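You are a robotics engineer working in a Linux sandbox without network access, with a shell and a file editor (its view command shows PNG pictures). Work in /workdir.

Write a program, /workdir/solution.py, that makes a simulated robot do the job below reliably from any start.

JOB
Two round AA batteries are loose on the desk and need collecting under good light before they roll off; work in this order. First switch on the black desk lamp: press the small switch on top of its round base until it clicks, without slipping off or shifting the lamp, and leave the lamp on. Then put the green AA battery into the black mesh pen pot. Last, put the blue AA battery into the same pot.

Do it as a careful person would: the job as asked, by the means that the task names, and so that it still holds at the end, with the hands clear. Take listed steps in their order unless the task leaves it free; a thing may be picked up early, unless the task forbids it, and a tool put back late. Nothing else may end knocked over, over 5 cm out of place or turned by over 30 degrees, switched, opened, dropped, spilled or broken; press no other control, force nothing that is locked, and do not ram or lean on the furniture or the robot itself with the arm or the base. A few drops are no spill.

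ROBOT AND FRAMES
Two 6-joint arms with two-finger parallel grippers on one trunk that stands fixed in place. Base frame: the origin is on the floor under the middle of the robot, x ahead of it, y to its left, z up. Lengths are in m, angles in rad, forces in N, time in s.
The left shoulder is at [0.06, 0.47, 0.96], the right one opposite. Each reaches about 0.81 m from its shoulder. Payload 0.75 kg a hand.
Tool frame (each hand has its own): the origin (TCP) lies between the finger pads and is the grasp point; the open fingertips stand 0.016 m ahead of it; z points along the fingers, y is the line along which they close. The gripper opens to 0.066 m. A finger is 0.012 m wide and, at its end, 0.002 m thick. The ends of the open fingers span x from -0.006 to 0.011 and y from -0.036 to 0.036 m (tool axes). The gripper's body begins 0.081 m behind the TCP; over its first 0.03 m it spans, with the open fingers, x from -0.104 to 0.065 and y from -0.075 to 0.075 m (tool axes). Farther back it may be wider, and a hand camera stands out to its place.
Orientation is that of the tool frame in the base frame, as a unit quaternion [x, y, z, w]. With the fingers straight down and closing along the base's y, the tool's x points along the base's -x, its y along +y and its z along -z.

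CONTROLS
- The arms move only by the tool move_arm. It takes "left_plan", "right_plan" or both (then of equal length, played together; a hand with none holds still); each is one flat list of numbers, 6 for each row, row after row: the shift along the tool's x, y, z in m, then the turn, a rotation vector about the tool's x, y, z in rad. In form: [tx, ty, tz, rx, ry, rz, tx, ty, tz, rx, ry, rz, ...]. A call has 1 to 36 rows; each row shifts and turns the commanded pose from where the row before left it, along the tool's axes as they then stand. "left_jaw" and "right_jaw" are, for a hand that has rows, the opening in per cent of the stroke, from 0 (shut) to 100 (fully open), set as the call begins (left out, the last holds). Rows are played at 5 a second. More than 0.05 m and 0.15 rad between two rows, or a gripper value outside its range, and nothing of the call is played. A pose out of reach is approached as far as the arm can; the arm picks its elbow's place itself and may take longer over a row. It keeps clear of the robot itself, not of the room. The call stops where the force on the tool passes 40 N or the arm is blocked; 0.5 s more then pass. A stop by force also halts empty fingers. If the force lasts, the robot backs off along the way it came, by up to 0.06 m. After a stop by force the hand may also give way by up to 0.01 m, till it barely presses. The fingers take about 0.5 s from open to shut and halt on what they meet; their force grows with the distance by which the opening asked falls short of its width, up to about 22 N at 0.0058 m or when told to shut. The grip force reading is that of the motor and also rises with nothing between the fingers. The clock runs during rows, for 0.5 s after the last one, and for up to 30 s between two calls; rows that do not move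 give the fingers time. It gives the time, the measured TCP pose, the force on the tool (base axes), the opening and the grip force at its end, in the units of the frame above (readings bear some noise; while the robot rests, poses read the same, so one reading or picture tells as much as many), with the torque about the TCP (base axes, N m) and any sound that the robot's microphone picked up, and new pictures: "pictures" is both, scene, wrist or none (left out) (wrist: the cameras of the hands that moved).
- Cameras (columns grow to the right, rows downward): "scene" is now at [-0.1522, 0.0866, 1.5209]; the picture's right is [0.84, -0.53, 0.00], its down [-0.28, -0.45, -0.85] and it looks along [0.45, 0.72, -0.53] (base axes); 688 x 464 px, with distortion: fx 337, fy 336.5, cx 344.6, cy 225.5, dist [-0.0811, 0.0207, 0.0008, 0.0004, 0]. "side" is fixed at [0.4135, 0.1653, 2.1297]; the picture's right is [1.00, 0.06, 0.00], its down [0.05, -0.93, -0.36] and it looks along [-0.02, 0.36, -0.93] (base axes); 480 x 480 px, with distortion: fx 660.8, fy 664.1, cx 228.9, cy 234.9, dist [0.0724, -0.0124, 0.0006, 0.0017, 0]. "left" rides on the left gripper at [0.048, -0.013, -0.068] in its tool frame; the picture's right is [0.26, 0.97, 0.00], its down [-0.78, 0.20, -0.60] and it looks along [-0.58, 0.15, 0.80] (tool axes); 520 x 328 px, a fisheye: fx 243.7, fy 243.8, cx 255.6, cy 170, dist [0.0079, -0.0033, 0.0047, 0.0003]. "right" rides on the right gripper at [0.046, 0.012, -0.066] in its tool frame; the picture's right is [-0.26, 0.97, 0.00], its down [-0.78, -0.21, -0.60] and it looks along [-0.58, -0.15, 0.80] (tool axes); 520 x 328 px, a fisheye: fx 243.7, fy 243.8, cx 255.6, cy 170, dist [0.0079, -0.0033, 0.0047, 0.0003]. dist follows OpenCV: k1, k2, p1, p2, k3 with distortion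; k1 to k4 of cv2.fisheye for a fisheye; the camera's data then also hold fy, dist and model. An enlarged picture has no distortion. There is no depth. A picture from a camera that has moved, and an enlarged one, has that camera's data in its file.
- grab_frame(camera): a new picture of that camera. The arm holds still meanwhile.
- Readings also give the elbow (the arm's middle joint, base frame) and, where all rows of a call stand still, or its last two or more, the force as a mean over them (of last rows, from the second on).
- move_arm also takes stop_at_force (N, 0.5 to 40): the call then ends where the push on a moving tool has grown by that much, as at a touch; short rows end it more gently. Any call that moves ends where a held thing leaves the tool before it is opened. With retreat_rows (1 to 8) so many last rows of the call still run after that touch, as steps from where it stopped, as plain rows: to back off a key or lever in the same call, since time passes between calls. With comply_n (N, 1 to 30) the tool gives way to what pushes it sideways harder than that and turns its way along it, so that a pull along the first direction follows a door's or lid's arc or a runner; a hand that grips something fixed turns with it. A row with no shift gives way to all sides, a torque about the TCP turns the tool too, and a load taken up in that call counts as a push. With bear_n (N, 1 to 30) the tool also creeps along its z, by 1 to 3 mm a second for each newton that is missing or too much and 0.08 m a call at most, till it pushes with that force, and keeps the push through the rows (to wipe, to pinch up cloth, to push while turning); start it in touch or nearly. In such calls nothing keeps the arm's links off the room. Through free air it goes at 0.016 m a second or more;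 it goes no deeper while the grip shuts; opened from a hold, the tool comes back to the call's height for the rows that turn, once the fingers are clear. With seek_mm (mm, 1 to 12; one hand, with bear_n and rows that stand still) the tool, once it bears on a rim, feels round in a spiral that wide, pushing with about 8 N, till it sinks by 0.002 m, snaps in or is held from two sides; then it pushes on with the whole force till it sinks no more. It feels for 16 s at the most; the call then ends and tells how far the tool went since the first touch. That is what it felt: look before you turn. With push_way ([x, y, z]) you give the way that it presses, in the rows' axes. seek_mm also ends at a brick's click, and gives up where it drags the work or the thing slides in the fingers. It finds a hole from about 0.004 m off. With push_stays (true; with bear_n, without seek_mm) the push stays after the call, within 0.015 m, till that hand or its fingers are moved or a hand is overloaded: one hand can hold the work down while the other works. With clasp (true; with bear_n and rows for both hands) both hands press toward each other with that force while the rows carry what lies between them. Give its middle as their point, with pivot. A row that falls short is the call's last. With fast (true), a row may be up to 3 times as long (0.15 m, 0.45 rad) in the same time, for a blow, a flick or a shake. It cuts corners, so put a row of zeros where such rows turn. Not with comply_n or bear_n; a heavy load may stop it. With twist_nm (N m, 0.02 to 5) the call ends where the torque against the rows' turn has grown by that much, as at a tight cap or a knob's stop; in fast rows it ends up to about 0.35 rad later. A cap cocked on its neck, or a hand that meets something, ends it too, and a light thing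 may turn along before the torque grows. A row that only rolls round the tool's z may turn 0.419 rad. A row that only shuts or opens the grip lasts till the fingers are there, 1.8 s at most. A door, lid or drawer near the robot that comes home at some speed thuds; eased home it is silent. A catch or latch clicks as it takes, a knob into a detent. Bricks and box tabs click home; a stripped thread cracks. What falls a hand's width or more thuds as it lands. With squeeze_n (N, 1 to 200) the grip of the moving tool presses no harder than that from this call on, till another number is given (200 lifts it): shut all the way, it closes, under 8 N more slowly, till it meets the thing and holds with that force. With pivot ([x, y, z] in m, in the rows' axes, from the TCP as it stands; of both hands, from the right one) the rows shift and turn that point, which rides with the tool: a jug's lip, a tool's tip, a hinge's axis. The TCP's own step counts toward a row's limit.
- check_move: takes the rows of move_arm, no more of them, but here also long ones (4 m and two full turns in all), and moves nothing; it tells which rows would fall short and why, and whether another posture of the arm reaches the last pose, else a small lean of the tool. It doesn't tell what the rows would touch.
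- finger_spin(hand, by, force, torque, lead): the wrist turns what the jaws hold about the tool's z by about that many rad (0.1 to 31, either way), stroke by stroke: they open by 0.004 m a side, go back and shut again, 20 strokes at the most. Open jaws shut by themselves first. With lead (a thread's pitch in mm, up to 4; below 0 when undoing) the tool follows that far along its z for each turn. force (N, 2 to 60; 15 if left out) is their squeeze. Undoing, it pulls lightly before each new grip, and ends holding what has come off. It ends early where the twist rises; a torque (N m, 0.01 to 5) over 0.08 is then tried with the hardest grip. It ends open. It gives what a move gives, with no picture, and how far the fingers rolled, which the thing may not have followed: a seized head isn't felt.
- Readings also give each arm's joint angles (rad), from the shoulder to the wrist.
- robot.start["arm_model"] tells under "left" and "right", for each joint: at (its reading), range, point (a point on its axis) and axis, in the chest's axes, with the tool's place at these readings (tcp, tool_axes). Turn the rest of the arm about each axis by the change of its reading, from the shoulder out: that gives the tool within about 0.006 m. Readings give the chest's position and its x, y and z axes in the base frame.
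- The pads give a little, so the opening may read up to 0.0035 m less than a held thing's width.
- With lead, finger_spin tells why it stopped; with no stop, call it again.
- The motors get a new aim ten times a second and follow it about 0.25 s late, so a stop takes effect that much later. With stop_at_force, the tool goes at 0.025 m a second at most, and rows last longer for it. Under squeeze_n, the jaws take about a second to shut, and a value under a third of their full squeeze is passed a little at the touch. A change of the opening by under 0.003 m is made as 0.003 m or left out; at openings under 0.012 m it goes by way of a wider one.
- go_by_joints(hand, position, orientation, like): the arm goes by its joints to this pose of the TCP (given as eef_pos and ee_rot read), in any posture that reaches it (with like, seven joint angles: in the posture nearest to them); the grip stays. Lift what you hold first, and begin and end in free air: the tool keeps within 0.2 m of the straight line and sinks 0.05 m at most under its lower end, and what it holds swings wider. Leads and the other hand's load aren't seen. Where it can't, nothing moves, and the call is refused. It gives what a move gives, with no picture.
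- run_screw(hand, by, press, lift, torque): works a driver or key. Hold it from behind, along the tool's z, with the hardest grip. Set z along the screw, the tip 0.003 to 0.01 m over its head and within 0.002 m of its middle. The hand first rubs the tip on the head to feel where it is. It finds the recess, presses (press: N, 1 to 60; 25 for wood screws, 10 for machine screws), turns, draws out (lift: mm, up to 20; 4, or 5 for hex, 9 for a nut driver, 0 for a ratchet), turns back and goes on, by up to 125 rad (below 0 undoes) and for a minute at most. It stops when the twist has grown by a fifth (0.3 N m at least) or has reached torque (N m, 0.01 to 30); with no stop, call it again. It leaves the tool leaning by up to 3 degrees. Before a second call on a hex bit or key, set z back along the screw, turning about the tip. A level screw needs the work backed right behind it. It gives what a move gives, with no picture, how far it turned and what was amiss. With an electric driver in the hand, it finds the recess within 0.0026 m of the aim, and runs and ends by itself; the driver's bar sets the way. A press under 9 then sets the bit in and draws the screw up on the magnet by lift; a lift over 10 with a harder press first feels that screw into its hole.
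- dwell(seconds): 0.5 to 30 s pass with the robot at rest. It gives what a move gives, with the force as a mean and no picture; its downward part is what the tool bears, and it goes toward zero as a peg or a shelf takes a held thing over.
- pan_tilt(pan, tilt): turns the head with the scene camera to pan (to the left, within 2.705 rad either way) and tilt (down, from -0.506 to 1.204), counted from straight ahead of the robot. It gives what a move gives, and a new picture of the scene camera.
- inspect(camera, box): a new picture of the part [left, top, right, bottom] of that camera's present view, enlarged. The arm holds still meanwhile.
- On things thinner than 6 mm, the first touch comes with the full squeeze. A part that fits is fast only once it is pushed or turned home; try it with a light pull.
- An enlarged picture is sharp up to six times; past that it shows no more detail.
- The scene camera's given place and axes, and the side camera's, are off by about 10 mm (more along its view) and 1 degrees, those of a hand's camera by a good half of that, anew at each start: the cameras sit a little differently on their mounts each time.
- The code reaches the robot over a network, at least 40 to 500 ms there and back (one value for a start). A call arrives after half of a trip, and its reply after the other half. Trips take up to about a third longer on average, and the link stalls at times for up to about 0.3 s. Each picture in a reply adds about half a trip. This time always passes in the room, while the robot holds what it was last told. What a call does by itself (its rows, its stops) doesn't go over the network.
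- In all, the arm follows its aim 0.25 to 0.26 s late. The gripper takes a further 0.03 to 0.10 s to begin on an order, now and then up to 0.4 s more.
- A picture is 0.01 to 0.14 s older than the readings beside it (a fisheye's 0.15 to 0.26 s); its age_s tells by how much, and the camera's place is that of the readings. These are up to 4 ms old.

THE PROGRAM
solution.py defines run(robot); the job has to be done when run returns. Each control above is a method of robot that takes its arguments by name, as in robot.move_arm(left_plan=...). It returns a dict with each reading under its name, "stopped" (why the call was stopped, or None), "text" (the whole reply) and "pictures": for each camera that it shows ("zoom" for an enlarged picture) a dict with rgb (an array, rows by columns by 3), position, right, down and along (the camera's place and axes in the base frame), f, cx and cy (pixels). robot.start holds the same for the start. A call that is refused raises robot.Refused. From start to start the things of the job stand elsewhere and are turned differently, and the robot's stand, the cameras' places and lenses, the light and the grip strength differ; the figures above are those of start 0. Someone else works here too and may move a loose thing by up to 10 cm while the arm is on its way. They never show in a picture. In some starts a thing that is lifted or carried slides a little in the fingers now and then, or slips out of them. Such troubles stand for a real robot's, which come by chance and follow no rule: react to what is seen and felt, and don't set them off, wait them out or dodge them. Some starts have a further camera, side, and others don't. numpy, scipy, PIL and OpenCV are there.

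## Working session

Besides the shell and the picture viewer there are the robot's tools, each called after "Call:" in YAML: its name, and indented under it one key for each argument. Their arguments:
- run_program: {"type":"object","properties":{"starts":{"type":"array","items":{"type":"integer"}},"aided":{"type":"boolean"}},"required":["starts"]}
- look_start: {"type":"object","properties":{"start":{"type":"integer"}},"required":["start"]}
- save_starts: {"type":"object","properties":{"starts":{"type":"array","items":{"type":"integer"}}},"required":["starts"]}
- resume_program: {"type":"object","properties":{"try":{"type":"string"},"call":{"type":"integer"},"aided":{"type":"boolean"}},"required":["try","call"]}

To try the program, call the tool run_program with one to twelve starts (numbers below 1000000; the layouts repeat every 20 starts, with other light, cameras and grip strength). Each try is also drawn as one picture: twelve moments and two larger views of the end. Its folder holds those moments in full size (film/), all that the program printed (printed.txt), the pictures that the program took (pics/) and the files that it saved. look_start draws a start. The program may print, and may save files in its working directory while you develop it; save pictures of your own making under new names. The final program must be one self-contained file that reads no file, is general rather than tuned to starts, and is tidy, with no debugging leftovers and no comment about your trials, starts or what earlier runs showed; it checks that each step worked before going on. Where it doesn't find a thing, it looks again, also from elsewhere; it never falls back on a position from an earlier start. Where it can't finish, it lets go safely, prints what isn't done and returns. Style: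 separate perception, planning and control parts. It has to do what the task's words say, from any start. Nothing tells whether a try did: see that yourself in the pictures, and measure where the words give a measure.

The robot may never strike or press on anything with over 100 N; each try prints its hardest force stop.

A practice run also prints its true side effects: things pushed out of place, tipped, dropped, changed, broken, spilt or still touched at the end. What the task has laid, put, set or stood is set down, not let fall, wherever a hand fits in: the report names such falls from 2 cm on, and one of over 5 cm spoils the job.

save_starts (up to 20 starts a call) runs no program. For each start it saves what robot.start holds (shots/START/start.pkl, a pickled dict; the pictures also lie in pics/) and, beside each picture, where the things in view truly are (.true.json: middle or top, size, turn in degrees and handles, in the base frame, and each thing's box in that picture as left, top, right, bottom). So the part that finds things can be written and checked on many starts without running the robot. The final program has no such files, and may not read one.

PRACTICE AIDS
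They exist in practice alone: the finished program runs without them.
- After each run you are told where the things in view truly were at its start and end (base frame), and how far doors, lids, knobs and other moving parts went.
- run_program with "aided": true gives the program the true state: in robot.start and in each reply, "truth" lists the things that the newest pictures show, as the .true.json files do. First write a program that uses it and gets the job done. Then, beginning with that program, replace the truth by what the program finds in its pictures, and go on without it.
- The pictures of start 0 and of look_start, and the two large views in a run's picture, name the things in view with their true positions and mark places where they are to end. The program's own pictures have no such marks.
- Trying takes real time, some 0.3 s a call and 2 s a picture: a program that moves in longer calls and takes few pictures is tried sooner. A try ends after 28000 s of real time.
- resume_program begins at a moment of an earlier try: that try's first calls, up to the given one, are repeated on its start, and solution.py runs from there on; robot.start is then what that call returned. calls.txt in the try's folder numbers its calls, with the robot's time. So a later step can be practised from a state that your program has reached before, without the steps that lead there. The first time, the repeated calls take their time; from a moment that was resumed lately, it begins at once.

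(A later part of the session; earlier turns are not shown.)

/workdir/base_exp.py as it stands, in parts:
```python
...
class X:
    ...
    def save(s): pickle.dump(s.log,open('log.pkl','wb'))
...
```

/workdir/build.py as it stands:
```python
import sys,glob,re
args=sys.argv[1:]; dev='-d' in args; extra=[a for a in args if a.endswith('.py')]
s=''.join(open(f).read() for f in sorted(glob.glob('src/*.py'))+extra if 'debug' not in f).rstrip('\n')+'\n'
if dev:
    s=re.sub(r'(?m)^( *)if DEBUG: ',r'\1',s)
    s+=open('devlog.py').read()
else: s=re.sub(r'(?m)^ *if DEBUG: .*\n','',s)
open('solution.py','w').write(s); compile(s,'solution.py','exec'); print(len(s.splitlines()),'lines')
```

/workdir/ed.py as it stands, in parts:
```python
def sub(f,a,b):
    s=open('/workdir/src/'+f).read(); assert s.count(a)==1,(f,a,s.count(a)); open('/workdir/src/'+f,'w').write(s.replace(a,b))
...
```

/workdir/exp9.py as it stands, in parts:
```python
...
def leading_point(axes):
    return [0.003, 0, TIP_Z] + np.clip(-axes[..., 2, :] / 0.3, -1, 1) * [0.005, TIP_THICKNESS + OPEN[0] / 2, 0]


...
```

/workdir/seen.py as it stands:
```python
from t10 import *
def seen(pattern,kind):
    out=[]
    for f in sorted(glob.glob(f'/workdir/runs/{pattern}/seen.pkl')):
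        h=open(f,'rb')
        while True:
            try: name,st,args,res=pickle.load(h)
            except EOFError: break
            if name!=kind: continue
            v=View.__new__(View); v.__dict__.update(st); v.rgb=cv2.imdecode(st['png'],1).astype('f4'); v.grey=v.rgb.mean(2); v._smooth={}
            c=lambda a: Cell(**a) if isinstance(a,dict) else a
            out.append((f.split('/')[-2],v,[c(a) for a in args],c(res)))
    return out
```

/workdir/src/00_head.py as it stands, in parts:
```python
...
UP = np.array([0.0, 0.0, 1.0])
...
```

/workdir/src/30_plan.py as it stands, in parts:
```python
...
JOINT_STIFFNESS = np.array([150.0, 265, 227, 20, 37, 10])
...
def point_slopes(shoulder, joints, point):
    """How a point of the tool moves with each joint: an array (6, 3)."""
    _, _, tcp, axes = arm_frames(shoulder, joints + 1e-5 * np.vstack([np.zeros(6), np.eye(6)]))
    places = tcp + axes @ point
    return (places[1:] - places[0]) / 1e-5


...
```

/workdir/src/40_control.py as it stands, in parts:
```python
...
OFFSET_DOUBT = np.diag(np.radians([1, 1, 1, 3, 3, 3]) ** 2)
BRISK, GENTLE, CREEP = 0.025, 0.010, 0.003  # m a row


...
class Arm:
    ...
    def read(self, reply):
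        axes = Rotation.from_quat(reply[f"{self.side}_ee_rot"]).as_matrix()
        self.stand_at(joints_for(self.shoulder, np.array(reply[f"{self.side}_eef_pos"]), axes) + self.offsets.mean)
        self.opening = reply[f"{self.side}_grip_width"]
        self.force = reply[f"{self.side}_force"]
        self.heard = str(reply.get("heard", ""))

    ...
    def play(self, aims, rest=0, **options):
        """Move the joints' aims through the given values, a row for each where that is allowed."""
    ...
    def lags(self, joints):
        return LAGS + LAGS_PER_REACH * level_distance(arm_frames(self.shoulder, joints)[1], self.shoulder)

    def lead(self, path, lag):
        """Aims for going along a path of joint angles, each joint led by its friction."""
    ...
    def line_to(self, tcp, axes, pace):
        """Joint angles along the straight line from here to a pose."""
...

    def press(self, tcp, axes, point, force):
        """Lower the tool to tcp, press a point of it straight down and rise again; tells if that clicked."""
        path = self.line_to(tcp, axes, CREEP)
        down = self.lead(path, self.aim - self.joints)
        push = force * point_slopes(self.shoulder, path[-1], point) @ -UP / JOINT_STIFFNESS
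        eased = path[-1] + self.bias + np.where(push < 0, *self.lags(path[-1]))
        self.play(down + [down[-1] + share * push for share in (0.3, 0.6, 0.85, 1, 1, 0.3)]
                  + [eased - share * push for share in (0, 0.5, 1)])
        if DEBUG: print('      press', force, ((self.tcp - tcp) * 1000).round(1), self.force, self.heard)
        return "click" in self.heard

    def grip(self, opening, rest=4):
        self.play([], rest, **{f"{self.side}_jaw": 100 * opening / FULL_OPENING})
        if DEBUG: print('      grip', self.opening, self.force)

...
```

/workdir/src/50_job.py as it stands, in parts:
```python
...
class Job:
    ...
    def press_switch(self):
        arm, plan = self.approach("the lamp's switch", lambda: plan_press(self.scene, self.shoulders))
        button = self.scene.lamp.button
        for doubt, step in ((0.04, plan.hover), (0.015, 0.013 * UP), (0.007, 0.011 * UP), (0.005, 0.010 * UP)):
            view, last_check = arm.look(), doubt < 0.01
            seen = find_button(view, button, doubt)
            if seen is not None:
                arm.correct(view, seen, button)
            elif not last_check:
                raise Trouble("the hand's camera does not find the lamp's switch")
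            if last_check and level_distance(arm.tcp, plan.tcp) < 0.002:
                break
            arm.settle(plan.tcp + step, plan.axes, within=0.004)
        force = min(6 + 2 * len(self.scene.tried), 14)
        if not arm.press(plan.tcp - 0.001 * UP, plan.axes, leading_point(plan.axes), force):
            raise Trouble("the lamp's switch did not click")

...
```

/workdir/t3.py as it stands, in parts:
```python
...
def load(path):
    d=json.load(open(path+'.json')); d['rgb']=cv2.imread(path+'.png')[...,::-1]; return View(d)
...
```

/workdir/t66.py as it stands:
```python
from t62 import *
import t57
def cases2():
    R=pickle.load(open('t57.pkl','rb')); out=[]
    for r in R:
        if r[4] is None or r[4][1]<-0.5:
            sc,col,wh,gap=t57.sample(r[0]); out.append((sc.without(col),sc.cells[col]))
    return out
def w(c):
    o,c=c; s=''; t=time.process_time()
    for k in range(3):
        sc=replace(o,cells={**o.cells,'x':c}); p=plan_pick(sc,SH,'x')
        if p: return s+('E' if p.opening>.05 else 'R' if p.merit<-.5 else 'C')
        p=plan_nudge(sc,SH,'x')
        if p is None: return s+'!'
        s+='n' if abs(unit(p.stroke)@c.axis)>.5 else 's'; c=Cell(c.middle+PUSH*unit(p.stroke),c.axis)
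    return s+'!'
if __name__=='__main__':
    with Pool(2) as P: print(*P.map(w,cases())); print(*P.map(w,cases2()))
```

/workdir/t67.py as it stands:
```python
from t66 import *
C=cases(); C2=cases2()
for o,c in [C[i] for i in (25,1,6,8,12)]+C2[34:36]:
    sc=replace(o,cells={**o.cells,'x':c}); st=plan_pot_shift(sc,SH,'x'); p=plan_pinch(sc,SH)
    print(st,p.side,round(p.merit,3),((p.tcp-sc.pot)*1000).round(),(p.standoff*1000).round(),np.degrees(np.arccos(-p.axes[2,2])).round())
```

Call:
run_program:
  starts: [120]
  aided: true

```text
start 120: the program ran to its end; ended at 526 s after 351 calls; force stops 0; side effects: none; picture: runs/043_start120/film.png
truly, at the start (base frame, m): desk lamp switch middle [0.632, 0.594, 0.782], slid to -0.0 (shut 0.0, open 0.002); rechargeable cell middle [0.265, 0.822, 0.767], turned 158.0 degrees; pen pot middle [0.479, 0.771, 0.809], turned 79.0 degrees; rechargeable cell middle [0.411, 0.555, 0.767], turned 103.0 degrees
truly, at the end (base frame, m): desk lamp switch middle [0.636, 0.59, 0.782], slid to -0.0 (shut 0.0, open 0.002); rechargeable cell middle [0.265, 0.822, 0.767], turned 158.0 degrees; pen pot middle [0.479, 0.771, 0.809], turned 79.0 degrees; rechargeable cell middle [0.411, 0.555, 0.767], turned 103.0 degrees; desk lamp middle [0.651, 0.506, 0.988], turned 43.0 degrees; space key middle [0.885, 0.71, 0.784], slid to -0.0 (shut 0.0, open 0.004); menu key middle [0.906, 0.66, 0.784], slid to -0.0 (shut 0.0, open 0.004); fn key middle [0.914, 0.642, 0.784], slid to -0.0 (shut 0.0, open 0.004); right control key middle [0.921, 0.625, 0.784], slid to -0.0 (shut 0.0, open 0.004); opt key middle [0.86, 0.767, 0.784], slid to -0.0 (shut 0.0, open 0.004); left key middle [0.931, 0.603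, 0.784], slid to -0.0 (shut 0.0, open 0.004); alt key middle [0.85, 0.789, 0.784], slid to -0.0 (shut 0.0, open 0.004); down key middle [0.938, 0.586, 0.784], slid to -0.0 (shut 0.0, open 0.004); sys key middle [0.841, 0.811, 0.784], slid to -0.0 (shut 0.0, open 0.004); right key middle [0.946, 0.568, 0.784], slid to -0.0 (shut 0.0, open 0.004); water bowl middle [0.606, 0.893, 0.786], turned -45.0 degrees
truly, parts that move: desk lamp switch slides from 0 (shut) to 2 (open) mm: -0 at the start, -0 to 2 on the way, -0 at the end; space key slides from 0 (shut) to 4 (open) mm: -0 at the start, -0 to -0 on the way, -0 at the end; right shift key slides from 0 (shut) to 4 (open) mm: -0 at the start, -0 to -0 on the way, -0 at the end; enter key slides from 0 (shut) to 4 (open) mm: -0 at the start, -0 to -0 on the way, -0 at the end; opt key slides from 0 (shut) to 4 (open) mm: -0 at the start, -0 to -0 on the way, -0 at the end; alt key slides from 0 (shut) to 4 (open) mm: -0 at the start, -0 to -0 on the way, -0 at the end; sys key slides from 0 (shut) to 4 (open) mm: -0 at the start, -0 to -0 on the way, -0 at the end; backspace key slides from 0 (shut) to 4 (open) mm: -0 at the start, -0 to -0 on the way, -0 at the end
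Done 0 0:3 1:1 0:1 0:0 0:1 0:0 0:0 0:0 0:0 0:0 0:0 0:1 0:0 0:0 0:0
Done 1 0:0 0:0 0:0 0:0 0:0 0:0 0:0 0:0 0:0 0:0 0:0 0:0 0:0 0:0 0:0
Done 2 0:0 0:0 0:0 0:0 0:1 0:0 0:0 0:0 0:0 0:0 2:1 0:0 0:0 0:0 0:0
Done 3 1:0 0:0 1:0 1:0 0:0 0:0 1:0 1:0 0:0 1:0 1:0 1:0 0:0 1:0 0:0
```

```bash
cd /workdir && python3 - <<'EOF'
from ed import sub
s=open('src/40_control.py').read()
a=s.index('    def press(self'); b=s.index('    def grip(self')
s=s[:a]+'''    def press(self, tcp, axes, point):
        """Lower the tool to tcp and press a point of it down, no harder than it takes to click; tells if it did."""
        path = self.line_to(tcp, axes, CREEP)
        down = self.lead(path, self.aim - self.joints)
        per_newton = point_slopes(self.shoulder, path[-1], point) @ -UP / JOINT_STIFFNESS
        self.play(down)
        for force in range(1, HARDEST_PRESS + 1):
            if "click" in self.heard:
                break
            self.play([down[-1] + force * per_newton], rest=1)
        clicked = "click" in self.heard
        if DEBUG: print('      press', force - 1, ((self.tcp - tcp) * 1000).round(1), self.force, self.heard)
        eased = path[-1] + self.bias + np.where(per_newton < 0, *self.lags(path[-1]))
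        lift = -2 * per_newton * ELBOW_AND_WRIST
        self.play([down[-1]] + [eased + count * lift for count in range(4)])
        for _ in range(4):
            if self.tcp[2] > tcp[2] + 0.003:
                break
            if DEBUG: print('Trouble: low after the press', ((self.tcp - tcp) * 1000).round(1))
            self.play([self.aim + lift], rest=1)
        if DEBUG: print('      lifted', ((self.tcp - tcp) * 1000).round(1), self.force, self.heard)
        return clicked

'''+s[b:]
s=s.replace('''BRISK, GENTLE, CREEP = 0.025, 0.010, 0.003  # m a row
''','''ELBOW_AND_WRIST = np.array([0, 0, 1, 1, 1, 1])  # with their lower friction, these lift a fingertip off cleanly
BRISK, GENTLE, CREEP = 0.025, 0.010, 0.003  # m a row
HARDEST_PRESS = 10
''')
open('src/40_control.py','w').write(s)
sub('50_job.py','''        force = min(6 + 2 * len(self.scene.tried), 14)
        if not arm.press(plan.tcp - 0.001 * UP, plan.axes, leading_point(plan.axes), force):''','''        if not arm.press(plan.tcp - 0.001 * UP, plan.axes, leading_point(plan.axes)):''')
EOF
cat src/10_view.py src/14_lamp.py; cat t70.py
```

```text
# ------------------------------------------------------------------ perception

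class View:
    """One picture with its camera."""

    def __init__(self, picture, origin=None, axes=None):
        self.rgb = np.asarray(picture["rgb"], np.float32)
        self.grey = self.rgb.mean(2)
        self.size = np.array(self.grey.shape[::-1])
        if origin is None:
            origin = picture["position"]
            axes = np.column_stack([picture["right"], picture["down"], picture["along"]])
        self.origin = np.array(origin, float)
        self.axes = Rotation.from_matrix(axes).as_matrix()
        self.focal = np.array([picture["f"], picture.get("fy", picture["f"])], float)
        self.centre = np.array([picture["cx"], picture["cy"]], float)
        self.dist = np.array(picture.get("dist", np.zeros(5)), float)
        self.fisheye = picture.get("model") == "fisheye"
        self._smooth = {}

    def project(self, points):
        """Pixels of points; those outside the lens's field land far off the picture."""
        x, y, z = np.moveaxis((points - self.origin) @ self.axes, -1, 0)
        k = self.dist
        radius = np.maximum(np.hypot(x, y), 1e-9)
        if self.fisheye:
            angle = np.arctan2(radius, z)
            seen = angle < 1.08
            a2 = angle * angle
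            scale = angle * (1 + a2 * (k[0] + a2 * (k[1] + a2 * (k[2] + a2 * k[3])))) / radius
            u, v = x * scale, y * scale
        else:
            seen = radius < 2.0 * z
            x, y = x / np.maximum(z, 1e-3), y / np.maximum(z, 1e-3)
            r2 = x * x + y * y
            scale = 1 + r2 * (k[0] + r2 * (k[1] + r2 * k[4]))
            u = x * scale + 2 * k[2] * x * y + k[3] * (r2 + 2 * x * x)
            v = y * scale + 2 * k[3] * x * y + k[2] * (r2 + 2 * y * y)
        return np.where(seen[..., None], np.stack([u, v], -1) * self.focal + self.centre, -1e4)

    def rays(self, pixels):
        pixels = np.asarray(pixels, float)
        flat = ((pixels - self.centre) / self.focal).reshape(-1, 1, 2)
        lens = cv2.fisheye if self.fisheye else cv2
        xy = lens.undistortPoints(flat, np.eye(3), self.dist).reshape(pixels.shape)
        return unit(np.concatenate([xy, np.ones_like(xy[..., :1])], -1) @ self.axes.T)

    def on_level(self, pixels, z):
        rays = self.rays(pixels)
        return self.origin + rays * ((z - self.origin[2]) / np.minimum(rays[..., 2:], -0.02))

    def holds(self, pixels, border=2):
        return np.all((pixels > border) & (pixels < self.size - 1 - border), -1)

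    def pixels_per_m(self, point):
        offset = point - self.origin
        return self.focal[0] / (np.linalg.norm(offset) if self.fisheye else offset @ self.axes[:, 2])

    def without_wires(self, point):
        """The view with the dark wires of a mesh at this point wiped out."""
        size = 2 * round(MESH_WIRE / 2 * self.pixels_per_m(point)) + 1
        wiped = copy(self)
        wiped.grey = cv2.morphologyEx(cv2.GaussianBlur(self.grey, (0, 0), 0.6), cv2.MORPH_CLOSE,
                                      cv2.getStructuringElement(cv2.MORPH_ELLIPSE, (size, size)))
        wiped._smooth = {}
        return wiped

    def brightness(self, pixels, blur=0.7):
        blur = round(float(blur), 1)
        if blur not in self._smooth:
            self._smooth[blur] = cv2.GaussianBlur(self.grey, (0, 0), blur)
        return ndimage.map_coordinates(self._smooth[blur], [pixels[..., 1], pixels[..., 0]],
                                       order=1, mode="nearest")


# An outline is an array (3, ..., n, 3): points, directions along it, and
# directions toward the side that is expected to look lighter.

def line(start, end, lighter, count):
    share = (np.arange(count)[:, None] + 0.5) / count
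    start, end, lighter = (np.asarray(v, float)[..., None, :] for v in (start, end, lighter))
    return np.stack(np.broadcast_arrays(start + share * (end - start), unit(end - start), lighter))


def arc(centre, radius, middle, half, count, lighter=1):
    """Part of a level circle; lighter is 1 for its outside and -1 for its inside."""
    share = (2 * np.arange(count) + 1) / count - 1
    angle = np.asarray(middle)[..., None] + np.asarray(half)[..., None] * share
    out = heading(angle)
    return np.stack(np.broadcast_arrays(centre[..., None, :] + radius * out,
                                        heading(angle + np.pi / 2), lighter * out))


def flanks(view, start, end, radius, count):
    """The two edges of a dark rod as the camera sees it."""
    across = unit(np.cross(end - start, start - view.origin))
    return join(*(line(start + radius * side, end + radius * side, side, count) for side in (across, -across)))


def join(*outlines):
    return np.concatenate(outlines, -2)


def shifted(outline, shifts):
    return np.stack(np.broadcast_arrays(outline[0] + shifts[..., None, :], outline[1], outline[2]))


def trace(view, outline):
    """Pixels of an outline, and its normals in the picture toward the lighter side."""
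    points, along, lighter = outline
    pixels = view.project(points)
    tangent = unit(view.project(points + 1e-4 * along) - pixels)
    normal = tangent[..., ::-1] * [1, -1]
    side = np.sum(normal * (view.project(points + 1e-4 * lighter) - pixels), -1, keepdims=True)
    return pixels, normal * np.sign(side)


def contrast(view, outline, step):
    """How well the picture shows each outline: -1 to 1 for each of its points."""
    pixels, normal = trace(view, outline)
    light, dark = (view.brightness(pixels + s * normal, max(0.6 * step, 0.5)) for s in (step, -step))
    return np.tanh((light - dark) / (0.1 * (light + dark) + 2)) * view.holds(pixels)


def nearest_edges(view, outline, reach):
    """For each point of an outline: the best edge across it, the normal and a weight."""
    pixels, normal = trace(view, outline)
    offsets = np.arange(-reach - 1.5, reach + 1.6, 0.5)
    profile = view.brightness(pixels[:, None] + offsets[:, None] * normal[:, None])
    rise = profile[:, 4:] - profile[:, :-4]
    offsets = offsets[2:-2]
    strength = np.clip(rise / (0.15 * (profile[:, 4:] + profile[:, :-4]) + 3), 0, None)
    peak = (rise[:, 1:-1] >= rise[:, :-2]) & (rise[:, 1:-1] > rise[:, 2:])
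    merit = peak * strength[:, 1:-1] * np.exp(-0.5 * (offsets[1:-1] / reach) ** 2)
    row, best = np.arange(len(pixels)), merit.argmax(1) + 1
    before, at, after = (rise[row, best + i] for i in (-1, 0, 1))
    shift = offsets[best] + np.clip(0.25 * (after - before) / np.maximum(2 * at - before - after, 1e-6), -0.5, 0.5)
    weight = np.minimum(strength[row, best], 1) * (merit.max(1) > 0) * view.holds(pixels)
    return pixels + shift[:, None] * normal, normal, weight


def fit_outlines(views, model, start, spread, reaches):
    """Move the parameters of model(parameters, view) until its outlines lie on edges.

    spread is how far each parameter may be from start, reaches the pixels searched in
    each round. Returns the parameters and the share of points that found their edge.
    """
    start, spread = np.asarray(start, float), np.asarray(spread, float)
    x = np.zeros(len(start))

    def pixels(at):
        return np.concatenate([v.project(model(start + at * spread, v)[0]) for v in views])

    for reach in reaches:
        found = [nearest_edges(v, model(start + x * spread, v), reach) for v in views]
        edge, normal, weight = (np.concatenate(part) for part in zip(*found))
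        here = pixels(x)
        miss = np.sum((edge - here) * normal, 1)
        slope = np.stack([np.sum((pixels(x + 1e-3 * e) - here) * normal, 1) / 1e-3
                          for e in np.eye(len(x))], 1)
        weight = weight * (np.abs(slope).max(1) < 1e4)
        step = np.zeros(len(x))
        for scale in np.geomspace(reach, max(0.15 * reach, 0.5), 6):
            w = weight / (1 + ((miss - slope @ step) / scale) ** 2) ** 2
            step = np.linalg.solve(slope.T @ (w[:, None] * slope) + np.eye(len(x)), slope.T @ (w * miss) - x)
        x = x + step
    hit = (np.abs(miss - slope @ step) < 1.0) & (weight > 0.25)
    return start + x * spread, float(hit.mean())


def place_scores(view, model, places, step):
    """How well model(places, view) fits the picture at each of the places."""
    return np.concatenate([contrast(view, model(part, view), step).mean(-1)
                           for part in np.array_split(places, len(places) // 3000 + 1)])


def peaks(places, score, apart, count):
    """The places with the best scores that lie apart from each other; each with its score."""
    found = []
    for _ in range(count):
        found.append((places[score.argmax()], float(score.max())))
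        score = np.where(np.linalg.norm(places - found[-1][0], axis=1) < apart, -np.inf, score)
    return found


def fix_place(view, model, guess, doubt, detail, depth=0.0):
    """Place and score of a thing whose edges are detail or more apart; places near the guess are preferred.

    It lies within doubt of the guess: on its level or, given a depth, across the line of sight
    and within that depth along it.
    """
    scale, sight = view.pixels_per_m(guess), guess - view.origin
    across = np.linalg.svd([sight if depth else UP])[2][1:]
    step = max(detail / 2 * scale, 1.0)
    shifts = np.arange(-doubt, doubt, max(0.8 * step / scale, doubt / 50))
    stride = detail / np.ptp(model(guess, view)[0][:, 0])
    layers = round(depth / np.linalg.norm(sight) / stride)
    stretch = 1 + stride * np.arange(-layers, layers + 1)[:, None, None]
    places = view.origin + (stretch * (sight + np.column_stack(grid(shifts, shifts)) @ across)).reshape(-1, 3)
    remoteness = np.linalg.norm(places - guess, axis=1) / max(doubt, depth)
    place = places[(place_scores(view, model, places, step) - 0.1 * remoteness).argmax()]
    ways = np.vstack([across, unit(place - view.origin)])
    x, _ = fit_outlines([view], lambda x, _: model(place + x @ ways, view), np.zeros(3),
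                        [0.004, 0.004, max(depth, 0.0005)], [2 * step, 1.2 * step + 1, 2])
    place = place + x @ ways
    return place, float(contrast(view, model(place, view), step).mean())


def desk_places(view, shoulders):
    """Places on the desk that are in the picture and within an arm's reach."""
    places = np.column_stack(grid(np.arange(-0.2, 0.85, 0.005), np.arange(-1.25, 1.25, 0.005), [DESK_Z]))
    return places[within_reach(places, shoulders) & view.holds(view.project(places))]


def within_reach(places, shoulders):
    beside_deck = np.any(np.abs(places - DECK_MIDDLE)[..., :2] > DECK_HALF[:2], -1)
    return beside_deck & (np.min([level_distance(places, s) for s in shoulders.values()], 0) < REACH)


def foot_outline(foot, view):
    toward = bearing(view.origin - foot)
    return join(arc(foot, BASE_RADIUS, toward, 1.5, 20),
                arc(foot + BASE_WALL * UP, BASE_RADIUS, toward + np.pi, 1.5, 20))


def button_outline(top, view):
    toward = bearing(view.origin - top)
    return join(arc(top - BUTTON_HEIGHT * UP, BUTTON_RADIUS, toward, 1.35, 20),
                arc(top - 0.0005 * UP, BUTTON_RADIUS, toward, 1.3, 20, -1),
                arc(top, BUTTON_RADIUS, toward + np.pi, 1.3, 12, -1))


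def stem_scores(view, foot, yaws):
    """How well the picture shows the lamp's stem and the top of its shade, for each yaw."""
    root, knee, mouth, top = (foot + about(2, yaws) @ part for part in (STEM_FOOT, STEM_KNEE, SHADE_MOUTH, SHADE_TOP))
    outline = join(flanks(view, root, knee, 0.007, 12), flanks(view, (mouth + 2 * top) / 3, top, 0.027, 5))
    return contrast(view, outline, 0.007 * view.pixels_per_m(foot)).mean(-1)


def find_foot(view, places):
    """The lamp's foot: a dark disc with a stem on it. None if there is none."""
    yaws = np.radians(np.arange(0, 360, 5))
    discs = peaks(places, place_scores(view, foot_outline, places, 1.5), 0.03, 3)
    feet = [(foot, score + stem_scores(view, foot, yaws).max()) for foot, score in discs]
    foot, score = max(feet, key=lambda found: found[1])
    if DEBUG: print('foot', round(score, 2))
    return foot if score > 1.1 else None


def fit_lamp(wide, close, guess):
    """The lamp, turned as its button and its stem tell. None if the close view does not show it."""
    foot, score = fix_place(close, foot_outline, guess, 0.02, 0.005)
    yaws = np.radians(np.arange(-180, 180, 0.5))
    slack = np.column_stack(grid([-0.001, 0, 0.001], [-0.001, 0, 0.001], [0]))
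    buttons = foot + about(2, yaws) @ BUTTON + slack[:, None]
    button_scores = contrast(close, button_outline(buttons, close), 1.0).mean(-1).max(0)
    scores = button_scores + stem_scores(wide, foot, yaws)
    if DEBUG: print('lamp', round(score, 2), button_scores[scores.argmax()].round(2), scores.max().round(2), scores[np.abs(wrap(yaws - yaws[scores.argmax()])) > 0.2].max().round(2))
    return Lamp(foot, yaws[scores.argmax()]) if score > 0.5 else None


def find_button(view, guess, doubt):
    """The top of the button from close by; None if it is not within doubt of the guess."""
    button, score = fix_place(view, button_outline, guess, doubt, 0.0016, 0.7 * doubt)
    if DEBUG: print('    button', ((button - guess) * 1000).round(1), round(score, 2))
    return button if score > 0.45 else None


def is_lit(view, lamp):
    """Whether the desk under the shade has the bulb's warm light, compared with the desk on the far side."""
    patch = np.column_stack(grid(*[np.linspace(-0.07, 0.07, 15)] * 2, [0]))
    values = []
    for middle in (SHADE_MOUTH * [1, 1, 0], SHADE_MOUTH * [1, -1, 0]):
        pixels = view.project(lamp.place(middle + patch - [0.05, 0, 0]))
        column, row = pixels[view.holds(pixels)].round().astype(int).T
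        red, _, blue = view.rgb[row, column].T
        values.append(np.median((red - blue) / (red + blue + 1)) if len(red) else np.nan)
    if DEBUG: print('    warmth', round(values[0] - values[1], 3))
    return bool(values[0] - values[1] > 0.06)


def mouth_outline(mouth, view):
    """The outer and the inner edge of the dark band round the pot's mouth, and the wall below it."""
    under, inner = mouth - POT_BAND * UP, POT_RADIUS - POT_RIM
    toward = bearing(view.origin - mouth)
    near = np.arccos(np.minimum(POT_RADIUS / level_distance(view.origin, mouth), 0.5))
    return join(arc(under, POT_RADIUS, toward, near, 14), arc(mouth, POT_RADIUS, toward + np.pi, np.pi - near, 16),
                arc(mouth, inner, toward, near, 14, -1), arc(under, inner, toward + np.pi, np.pi - near - 0.2, 20, -1),
                flanks(view, mouth - 0.7 * POT_HEIGHT * UP, under, POT_RADIUS - 0.001, 6))


def pot_outline(pot, view):
    toward = bearing(view.origin - pot)
    return join(mouth_outline(pot + POT_HEIGHT * UP, view),
                flanks(view, pot, pot + POT_HEIGHT / 2 * UP, POT_RADIUS - 0.001, 5),
                arc(pot, POT_RADIUS, toward, 1.4, 16), arc(pot + POT_BAND * UP, POT_RADIUS, toward, 1.0, 8, -1))


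def mesh_score(view, wiped, mouth):
    """0 to 1 for how plainly dark wires show on the inside of the pot's far wall."""
    wires = cv2.GaussianBlur(wiped.grey - view.grey, (0, 0), 0.001 * view.pixels_per_m(mouth)) / (wiped.grey + 5)
    angle, depth = grid(np.linspace(-2, 2, 30), np.linspace(0.008, 0.03, 5))
    wall = mouth + (POT_RADIUS - POT_RIM / 2) * heading(bearing(mouth - view.origin) + angle) - depth[:, None] * UP
    column, row = np.clip(view.project(wall).round().astype(int), 0, view.size - 1).T
    return min(np.percentile(wires[row, column], 70) / 0.07, 1)


def find_mouth(view, guess, doubt, least):
    """The middle of the pot's mouth from close by; None unless it is seen best within doubt of the guess."""
    wiped = view.without_wires(guess)
    fits = [fix_place(wiped, mouth_outline, guess, doubt, 0.003, 0.7 * doubt)]
    fits.append(fix_place(wiped, mouth_outline, fits[0][0], 0.05, 0.003))
    (mouth, score), (rival, rival_score) = ((place, fit + 0.2 * mesh_score(view, wiped, place)) for place, fit in fits)
    if DEBUG: print('    rim', ((mouth - guess) * 1000).round(1), round(score, 2), 'rival', ((rival - mouth) * 1000).round(), round(rival_score, 2))
    if score < least or rival_score > score + 0.02 and level_distance(rival, mouth) > 0.012:
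        return None
    return mouth


import sys
from seen import *
ims=[]
for run,v,args,res in seen(sys.argv[1]+'*','find_mouth'):
    g,d=args[:2]
    if res is None or len(sys.argv)>2:
        w=v.without_wires(g); m,s=fix_place(w,mouth_outline,g,d,0.003,0.7*d); r,rs=fix_place(w,mouth_outline,m,0.05,0.003)
        im=np.ascontiguousarray(bright(v)[...,::-1])
        for p,c in ((m,(0,255,0)),(r,(255,0,0))):
            for q in v.project(mouth_outline(p,v)[0]): cv2.circle(im,tuple(int(a) for a in q),1,c,-1)
        ims.append(im)
print(len(ims))
ims=ims[:int(sys.argv[2])] if len(sys.argv)>2 else ims
while len(ims)%2: ims.append(ims[0]*0)
cv2.imwrite('t.png',np.vstack([np.hstack(ims[i:i+2]) for i in range(0,len(ims),2)])[...,::-1])
```

```bash
cd /workdir && python3 t70.py 032_start113 && cp t.png t2.png && python3 t70.py 032_start112 && python3 -c "
from PIL import Image
a,b=Image.open('t2.png'),Image.open('t.png')
o=Image.new('RGB',(a.size[0],a.size[1]+b.size[1]));o.paste(a,(0,0));o.paste(b,(0,a.size[1]));o.save('t.png')"; grep -h -B12 "no longer stands" runs/032_start11[23]/debug.txt | grep "rim\|Trouble" | cut -c1-150
```

```text
2
1
    rim [-7.8 -1.2  5.4] 0.54 rival [ 0.  1. -0.] 0.56
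    rim [-0.7 -2.   0.9] 0.38 rival [-0. -0. -0.] 0.38
Trouble: the pen pot no longer stands where it did
    rim [-0.4  2.3  8.8] 0.34 rival [0. 0. 0.] 0.33
    rim [ 2.7 -1.3 -3.9] 0.32 rival [ 0.  0. -0.] 0.32
Trouble: the pen pot no longer stands where it did
    rim [ 2.  -0.9 -4.5] 0.39 rival [-0. -0. -0.] 0.39
    rim [-0.3 -0.5  1.4] 0.28 rival [-0.  0. -0.] 0.28
Trouble: the pen pot no longer stands where it did
```

View /workdir/t.png

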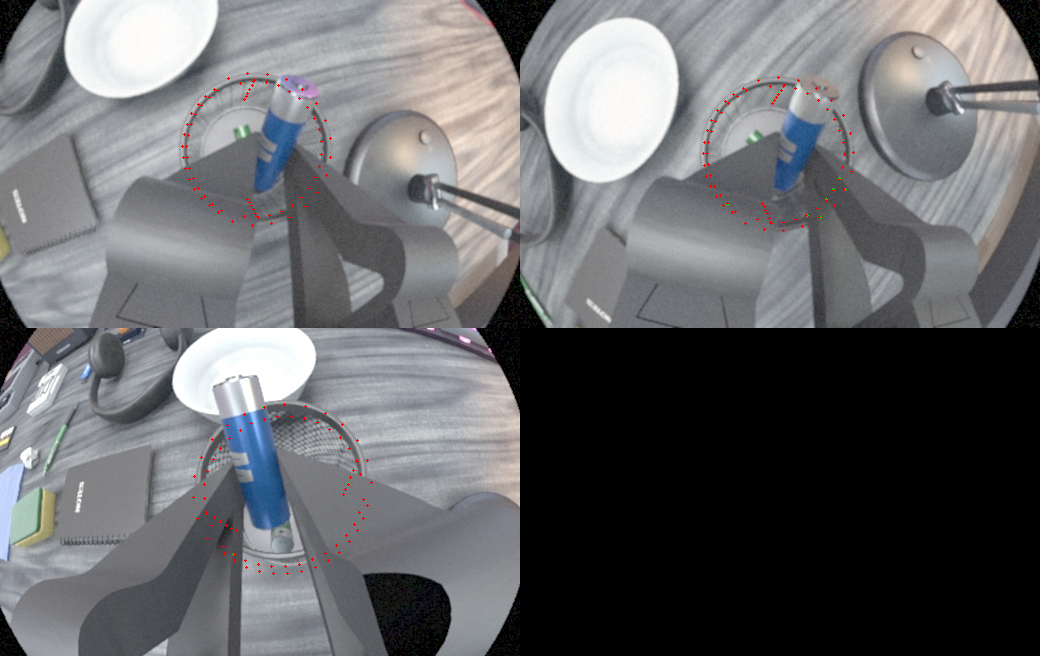

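```bash
cd /workdir && cat src/12_hand.py src/16_cell.py seen.py; cat t68.py | head -40
```

```text
def finger_outline(opening):
    """The fingers' edges that the hand camera sees against the desk, in the tool frame."""
    parts, inside = [], opening / 2 - 0.0003
    for side in (1, -1):
        mirror = np.array([1, side, 1])
        corner, edge = mirror * [TIP_X[1], inside + TIP_THICKNESS, TIP_Z], mirror * [*OUTER_SLOPE, -1]
        parts.append(line(corner + 0.001 * edge, corner + 0.04 * edge, [0, side, 0.3], 16))
        if opening > 0.04:
            heel, edge = mirror * [TIP_X[0], inside, TIP_Z], mirror * [*INNER_SLOPE, -1]
            parts.append(line(heel, heel + 0.03 * edge, [0, -side, 0], 12))
            parts.append(line(heel + [0.0087, 0, 0], heel + [0.001, 0, 0], [0, -side, 0], 6))
    return join(*parts)


def fit_hand_mount(pictures, origin, axes):
    """The hand camera's true place and axes in the tool frame, from pairs of opening and picture."""
    openings = {View(picture, origin, axes): opening for opening, picture in pictures}

    def model(error, view):
        outline = finger_outline(openings[view])
        outline[0] -= origin + error[:3]
        outline = outline @ turn(error[3:])
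        outline[0] += origin
        return outline

    shifts = np.column_stack(grid(*[np.arange(-0.018, 0.0181, 0.0015)] * 3))
    score = sum(contrast(view, shifted(finger_outline(opening), -shifts), 2.5).mean(-1)
                for view, opening in openings.items())
    fits = [fit_outlines(list(openings), model, [*shift, 0, 0, 0], [0.004, 0.004, 0.006] + [0.007] * 3, [5, 3, 2])
            for shift, _ in peaks(shifts, score, 0.003, 10)]
    error, share = max(fits, key=lambda fit: fit[1])
    return origin + error[:3], turn(error[3:]) @ axes, share


def fit_head_mount(views, feet):
    """The shift and turn of the head camera on its mount with which all views agree on one foot."""
    seen = [(foot - view.origin) @ view.axes for view, foot in zip(views, feet)]

    def misfit(x):
        parts = [x[:6] / [0.01, 0.01, 0.02, 0.018, 0.018, 0.018]]
        for view, offset in zip(views, seen):
            expected = ((np.array([*x[6:], DESK_Z]) - view.origin) @ view.axes - x[:3]) @ turn(x[3:6])
            parts += [(unit(expected) - unit(offset)) / 0.001,
                      [(np.linalg.norm(expected) - np.linalg.norm(offset)) / 0.01]]
        return np.concatenate(parts)

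    x = least_squares(misfit, [0] * 6 + list(feet[0][:2]), x_scale=0.01, loss="soft_l1", f_scale=2).x
    return x[:3], turn(x[3:6])


def colour_mask(view, colour):
    rgb = cv2.GaussianBlur(view.rgb, (0, 0), 0.6)
    own, others = rgb[..., COLOUR_CHANNELS[colour]], np.delete(rgb, COLOUR_CHANNELS[colour], 2).max(2)
    tint = (own - others) / (own + 15)
    return tint > 0.17 + np.clip(np.median(tint), -0.03, 0.08)


def colour_patches(view, colour, scale):
    """The pixels of each patch of a colour that could be a cell, at scale pixels a metre."""
    mask = colour_mask(view, colour)
    if scale > 1000:
        mask = ndimage.binary_opening(mask, np.ones((3, 3)))
    labels = ndimage.label(ndimage.maximum_filter(mask, 2 * int(0.003 * scale) + 3))[0] * mask
    patches = [np.argwhere(labels[box] == label)[:, ::-1] + [box[1].start, box[0].start]
               for label, box in enumerate(ndimage.find_objects(labels), 1)]
    return [patch for patch in patches if 5e-5 < len(patch) / scale ** 2 < 3e-3]


def cell_surface(view, middle, axis, stations, half_angle):
    """Pixels of the side of a cell that faces the camera, at stations along its axis."""
    across = unit(np.cross(axis, view.origin - middle))
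    along, angle = (v[:, None] for v in grid(stations, np.linspace(-half_angle, half_angle, 13)))
    return view.project(middle + along * axis
                        + CELL_RADIUS * (np.cos(angle) * np.cross(across, axis) + np.sin(angle) * across))


def fit_sleeve(view, patch, guess, normal, doubt):
    """Move a cell until its sleeve covers the patch; also the misfit in m.

    doubt is for its slide along and across its axis, its turn about the normal and its distance.
    """
    directions = heading(np.linspace(0, 2 * np.pi, 24, endpoint=False))[:, :2].T
    directions = directions[:, view.holds(patch[(patch @ directions).argmax(0)], border=0)]
    extent = (patch @ directions).max(0) + MASK_SHRINKAGE
    ends = np.array([-0.5, 0.5]) * (CELL_LENGTH - CELL_CAP)
    ways = np.array([guess.axis, np.cross(normal, guess.axis), np.zeros(3), unit(guess.sleeve - view.origin)])

    def moved(x):
        return Cell.with_sleeve(guess.sleeve + x @ ways, turn(x[2] * normal) @ guess.axis)

    def misses(x):
        cell = moved(x)
        pixels = cell_surface(view, cell.sleeve, cell.axis, ends, 1.45)
        return ((pixels @ directions).max(0) - extent) / view.pixels_per_m(guess.middle)

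    x = least_squares(lambda x: np.r_[misses(x) / 0.002, x / doubt], np.zeros(4), x_scale=[0.002, 0.002, 0.1, 0.002]).x
    return moved(x), float(np.sqrt(np.mean(misses(x) ** 2)))


def with_cap(view, cell):
    """The cell with its axis toward the metal cap, which is the end with more shine."""
    stations = (CELL_LENGTH - CELL_CAP) / 2 + np.linspace(0.15, 0.75, 5) * CELL_CAP
    shine = [view.brightness(cell_surface(view, cell.sleeve, end * cell.axis, stations, 1.0)) for end in (1, -1)]
    shine = [values.mean() + 2 * values.std() for values in shine]
    if DEBUG: print('    shine', np.round(shine))
    return Cell.with_sleeve(cell.sleeve, cell.axis if shine[0] > shine[1] else -cell.axis)


def lies_on_grey(view, place):
    pixels = view.project(place + 0.036 * heading(np.linspace(0, 2 * np.pi, 40)))
    column, row = np.clip(pixels.round().astype(int), 0, view.size - 1).T
    rgb = view.rgb[row, column]
    return np.mean(np.ptp(rgb, axis=1) / (rgb.max(1) + 15) < 0.42) > 0.8


def colour_spots(view, colour, near):
    """Small patches of a colour on the level of the point near, the closest first: pixels and places."""
    spots = [(patch, view.on_level(patch, near[2])) for patch in colour_patches(view, colour, view.pixels_per_m(near))]
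    spots = [(patch, points) for patch, points in spots
             if level_distance(points, points.mean(0)).max() < 0.8 * CELL_LENGTH and lies_on_grey(view, points.mean(0))]
    return sorted(spots, key=lambda spot: level_distance(spot[1].mean(0), near))


def lying_cell(view, colour, near, radius, depth=0.0001):
    """The cell of a colour that lies within radius of the point near, or None."""
    for patch, points in colour_spots(view, colour, near):
        middle = points.mean(0)
        axis = unit(np.linalg.svd(points - middle, full_matrices=False)[2][0] * [1, 1, 0])
        cell, misfit = fit_sleeve(view, patch, Cell.with_sleeve(middle, axis), UP, [0.02, 0.02, 2, depth])
        if DEBUG: print('   ', colour, ((cell.sleeve - near) * 1000).round(1), 'misfit', round(misfit * 1000, 1))
        if level_distance(middle, near) < radius and misfit < 0.0015 + 1.8 / view.pixels_per_m(middle):
            return with_cap(view, cell)
    return None


def held_cell(view, colour, guess, closing):
    """The cell between the fingers, which may have slid across their closing line; None if unseen."""
    patches = colour_patches(view, colour, view.pixels_per_m(guess.sleeve))
    fits = [fit_sleeve(view, patch, guess, closing, [0.01, 0.003, 0.25, 0.0001]) for patch in patches]
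    fits = [fit for fit in fits if np.linalg.norm(fit[0].middle - guess.middle) < 0.02]
    cell, misfit = min(fits, key=lambda fit: fit[1], default=(None, np.inf))
    if DEBUG: print('    held', round(misfit * 1000, 1))
    return cell if misfit < 0.003 else None


def shows_in_pot(view, colour, pot, heights):
    """Whether a good part of a coloured sleeve shows within the pot's wall at one of these heights."""
    disc = np.column_stack(grid(*[np.arange(-POT_RADIUS, POT_RADIUS, 0.001)] * 2, [0]))
    disc, mask, area = disc[np.linalg.norm(disc, axis=1) < POT_RADIUS - POT_RIM], colour_mask(view, colour), 0
    for height in heights:
        pixels = view.project(pot + height * UP + disc)
        column, row = pixels[view.holds(pixels)].round().astype(int).T
        area = max(area, mask[row, column].sum() * 0.001 ** 2)
    if DEBUG: print('    in pot', colour, round(area * 1e6))
    return area > 0.15 * 2 * CELL_RADIUS * (CELL_LENGTH - CELL_CAP)


from t10 import *
def seen(pattern,kind):
    out=[]
    for f in sorted(glob.glob(f'/workdir/runs/{pattern}/seen.pkl')):
        h=open(f,'rb')
        while True:
            try: name,st,args,res=pickle.load(h)
            except EOFError: break
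            if name!=kind: continue
            v=View.__new__(View); v.__dict__.update(st); v.rgb=cv2.imdecode(st['png'],1).astype('f4'); v.grey=v.rgb.mean(2); v._smooth={}
            c=lambda a: Cell(**a) if isinstance(a,dict) else a
            out.append((f.split('/')[-2],v,[c(a) for a in args],c(res)))
    return out
from seen import *
import re,sys
from multiprocessing import Pool
st=load_log('028_start30')[0][2]
from t19 import pose
NOM={}
for side in SH:
    tcp,A=pose(st,side); c=st['pictures'][side]; NOM[side]=A.T@np.column_stack([c['right'],c['down'],c['along']])
def cases():
    C=[]
    for pat in ('025*','026*','027*','028*'):
        runs={}
        for x in seen(pat,'find_mouth'): runs.setdefault(x[0],[]).append(x)
        for run,xs in runs.items():
            L=open(f'runs/{run}/debug.txt').read().splitlines(); mounts={}; it=iter(xs)
            for i,l in enumerate(L):
                A=lambda s:np.array(s.replace(',',' ').split(),float)
                if l.startswith('APPROACH'): side='left' if ' left [' in l else 'right'
                if l.startswith('    mount'): mounts[side]=A(re.search(r'\[(.*)\]',l).group(1))
                if l.startswith('    load'): held=Cell(*map(A,re.findall(r'\[(.*?)\]',l)))
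                if l.startswith('    rim'):
                    n,v,(g,d),r=next(it); off=np.zeros(3); fake=L[i+1].startswith('FAKE')
                    if fake: off=A(re.search(r'\[(.*)\]',L[i+1]).group(1))/1000
                    ax=v.axes@NOM[side].T; C.append((n,v,g,d,g-off,fake,v.origin-ax@mounts[side],ax,held))
    return C
def solids(held,opening):
    f=finger_balls(opening)[:,:3]; f=f[(f[:,1]>0)&(f[:,2]>-0.04)]; f=np.vstack([f,f*[1,0,1]+[0,opening/2,0]])
    ring=heading(np.linspace(0,6.28,12))[:,:2]@np.linalg.svd([held.axis])[2][1:]*(CELL_RADIUS+0.001)
    return [f,f*[1,-1,1],np.vstack([held.middle+e*CELL_LENGTH*held.axis+ring for e in (-.5,.5)])]
class V2(View):
    def holds(self,pixels,border=2):
        c,r=np.moveaxis(np.clip(pixels.round().astype(int),0,self.size-1),-1,0)
        return View.holds(self,pixels,border)&(self.hidden[r,c]==0)
def masked(v,tcp,ax,held):
    m=np.zeros(v.grey.shape,'u1')
    for s in solids(held,0.013):
        p=v.project(tcp+s@ax.T); p=p[p[:,0]>-5000]; cv2.fillConvexPoly(m,cv2.convexHull(p.astype('i4')),1)
    return m
def work(c):
    n,v,g,d,m,fake,tcp,ax,held=c; out=[]; rng=np.random.default_rng(int(g[0]*1e6)); hid=masked(v,tcp,ax,held)
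```

```bash
cd /workdir && sed -n 40,90p t68.py; ls -la t68.pkl t67.py t68.py t70.py; python3 - <<'EOF'
import pickle,numpy as np
R=pickle.load(open('t68.pkl','rb'))
print(type(R),len(R)); print(R[0])
EOF
```

```text
    n,v,g,d,m,fake,tcp,ax,held=c; out=[]; rng=np.random.default_rng(int(g[0]*1e6)); hid=masked(v,tcp,ax,held)
    gs=[g]+([] if fake or d>0.025 else [g+rng.uniform(0.03,0.1)*heading(rng.uniform(0,6.28)) for _ in range(2)])
    for k,g in enumerate(gs):
        w=v.without_wires(g); p0,s0=fix_place(w,mouth_outline,g,d,0.003,0.7*d); m0=mesh_score(v,w,p0)
        w.__class__=V2; w.hidden=hid; p,s=fix_place(w,mouth_outline,g,d,0.003,0.7*d); vis=w.holds(w.project(mouth_outline(p,w)[0])).mean()
        out.append((n,d,'syn' if k else 'fake' if fake else 'true',np.linalg.norm(p-m)<(0.02 if d>0.025 else 0.015),s/max(vis,0.5),mesh_score(v,w,p),vis,s0,m0,np.linalg.norm(p0-m)<(0.02 if d>0.025 else 0.015),np.linalg.norm(p-m),np.linalg.norm(p0-m)))
    return out
if __name__=='__main__':
    C=cases()
    ims=[]
    for c in C[-10::3]:
        im=bright(c[1]); im[masked(c[1],*c[6:])>0,2]=200; ims.append(im)
    tile(ims,'t2.png',2)
    with Pool(2) as P: R=sum(P.map(work,C),[])
    pickle.dump(R,open('t68.pkl','wb'))
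    from scat import *
    cv2.imwrite('t.png',np.vstack([np.hstack([scat([(np.array([(r[a],r[b]) for r in R if lo<r[1]<hi and r[2]==kind and r[gd]==good]).reshape(-1,2),col) for kind,good,col in (('syn',False,'orange'),('fake',False,'r'),('true',True,'g'),('true',False,'k'),('fake',True,'c'))],(0,.9,.1),(0,1.05,.2),H=250) for lo,hi in ((0.025,1),(0.015,0.025),(0,0.015))]) for a,b,gd in ((7,8,9),(4,5,3))]))
-rw-r--r-- 1 agent agent   324 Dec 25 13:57 t67.py
-rw-r--r-- 1 agent agent 61268 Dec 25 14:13 t68.pkl
-rw-r--r-- 1 agent agent  3451 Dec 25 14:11 t68.py
-rw-r--r-- 1 agent agent   707 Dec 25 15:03 t70.py
<class 'list'> 470
('025_start12', 0.03, 'true', np.True_, np.float64(0.6228049094860371), 1, np.float64(0.8552631578947368), 0.5576532483100891, 1, np.True_, np.float64(0.009820438480512799), np.float64(0.009873059410695611))
```

```bash
cd /workdir && python3 - <<'EOF'
import pickle,numpy as np
np.set_printoptions(precision=2,suppress=True,linewidth=200)
R=pickle.load(open('t68.pkl','rb'))
for lo,hi in ((0.025,1),(0.015,0.025),(0,0.015)):
  for nm,a,b,gd in (('old',7,8,9),('mask',4,5,3)):
    T=np.array([r[a]+0.2*r[b] for r in R if lo<r[1]<hi and r[2]=='true' and r[gd]])
    F=np.array([r[a]+0.2*r[b] for r in R if lo<r[1]<hi and r[2]!='true' and not r[gd]])
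    print(lo,nm,len(T),'true',np.sort(T)[:5],np.median(T).round(2),len(F),'false',np.sort(F)[::-1][:6] if len(F) else '')
EOF
```

```text
0.025 old 46 true [0.35 0.39 0.43 0.43 0.44] 0.6 44 false [0.48 0.48 0.47 0.45 0.42 0.42]
0.025 mask 46 true [0.37 0.41 0.5  0.52 0.52] 0.68 39 false [0.69 0.67 0.66 0.66 0.65 0.65]
0.015 old 37 true [0.41 0.45 0.48 0.5  0.51] 0.6 129 false [0.51 0.49 0.47 0.46 0.45 0.43]
0.015 mask 37 true [0.51 0.54 0.55 0.64 0.68] 0.76 128 false [0.77 0.64 0.6  0.59 0.59 0.54]
0 old 67 true [0.45 0.45 0.46 0.47 0.47] 0.6 134 false [0.55 0.49 0.46 0.45 0.42 0.41]
0 mask 67 true [0.51 0.53 0.55 0.56 0.57] 0.72 134 false [0.64 0.58 0.57 0.57 0.56 0.56]
```

```bash
cd /workdir && python3 build.py -d && cp solution.py sol_dbg_044.py
```

```text
1636 lines
```

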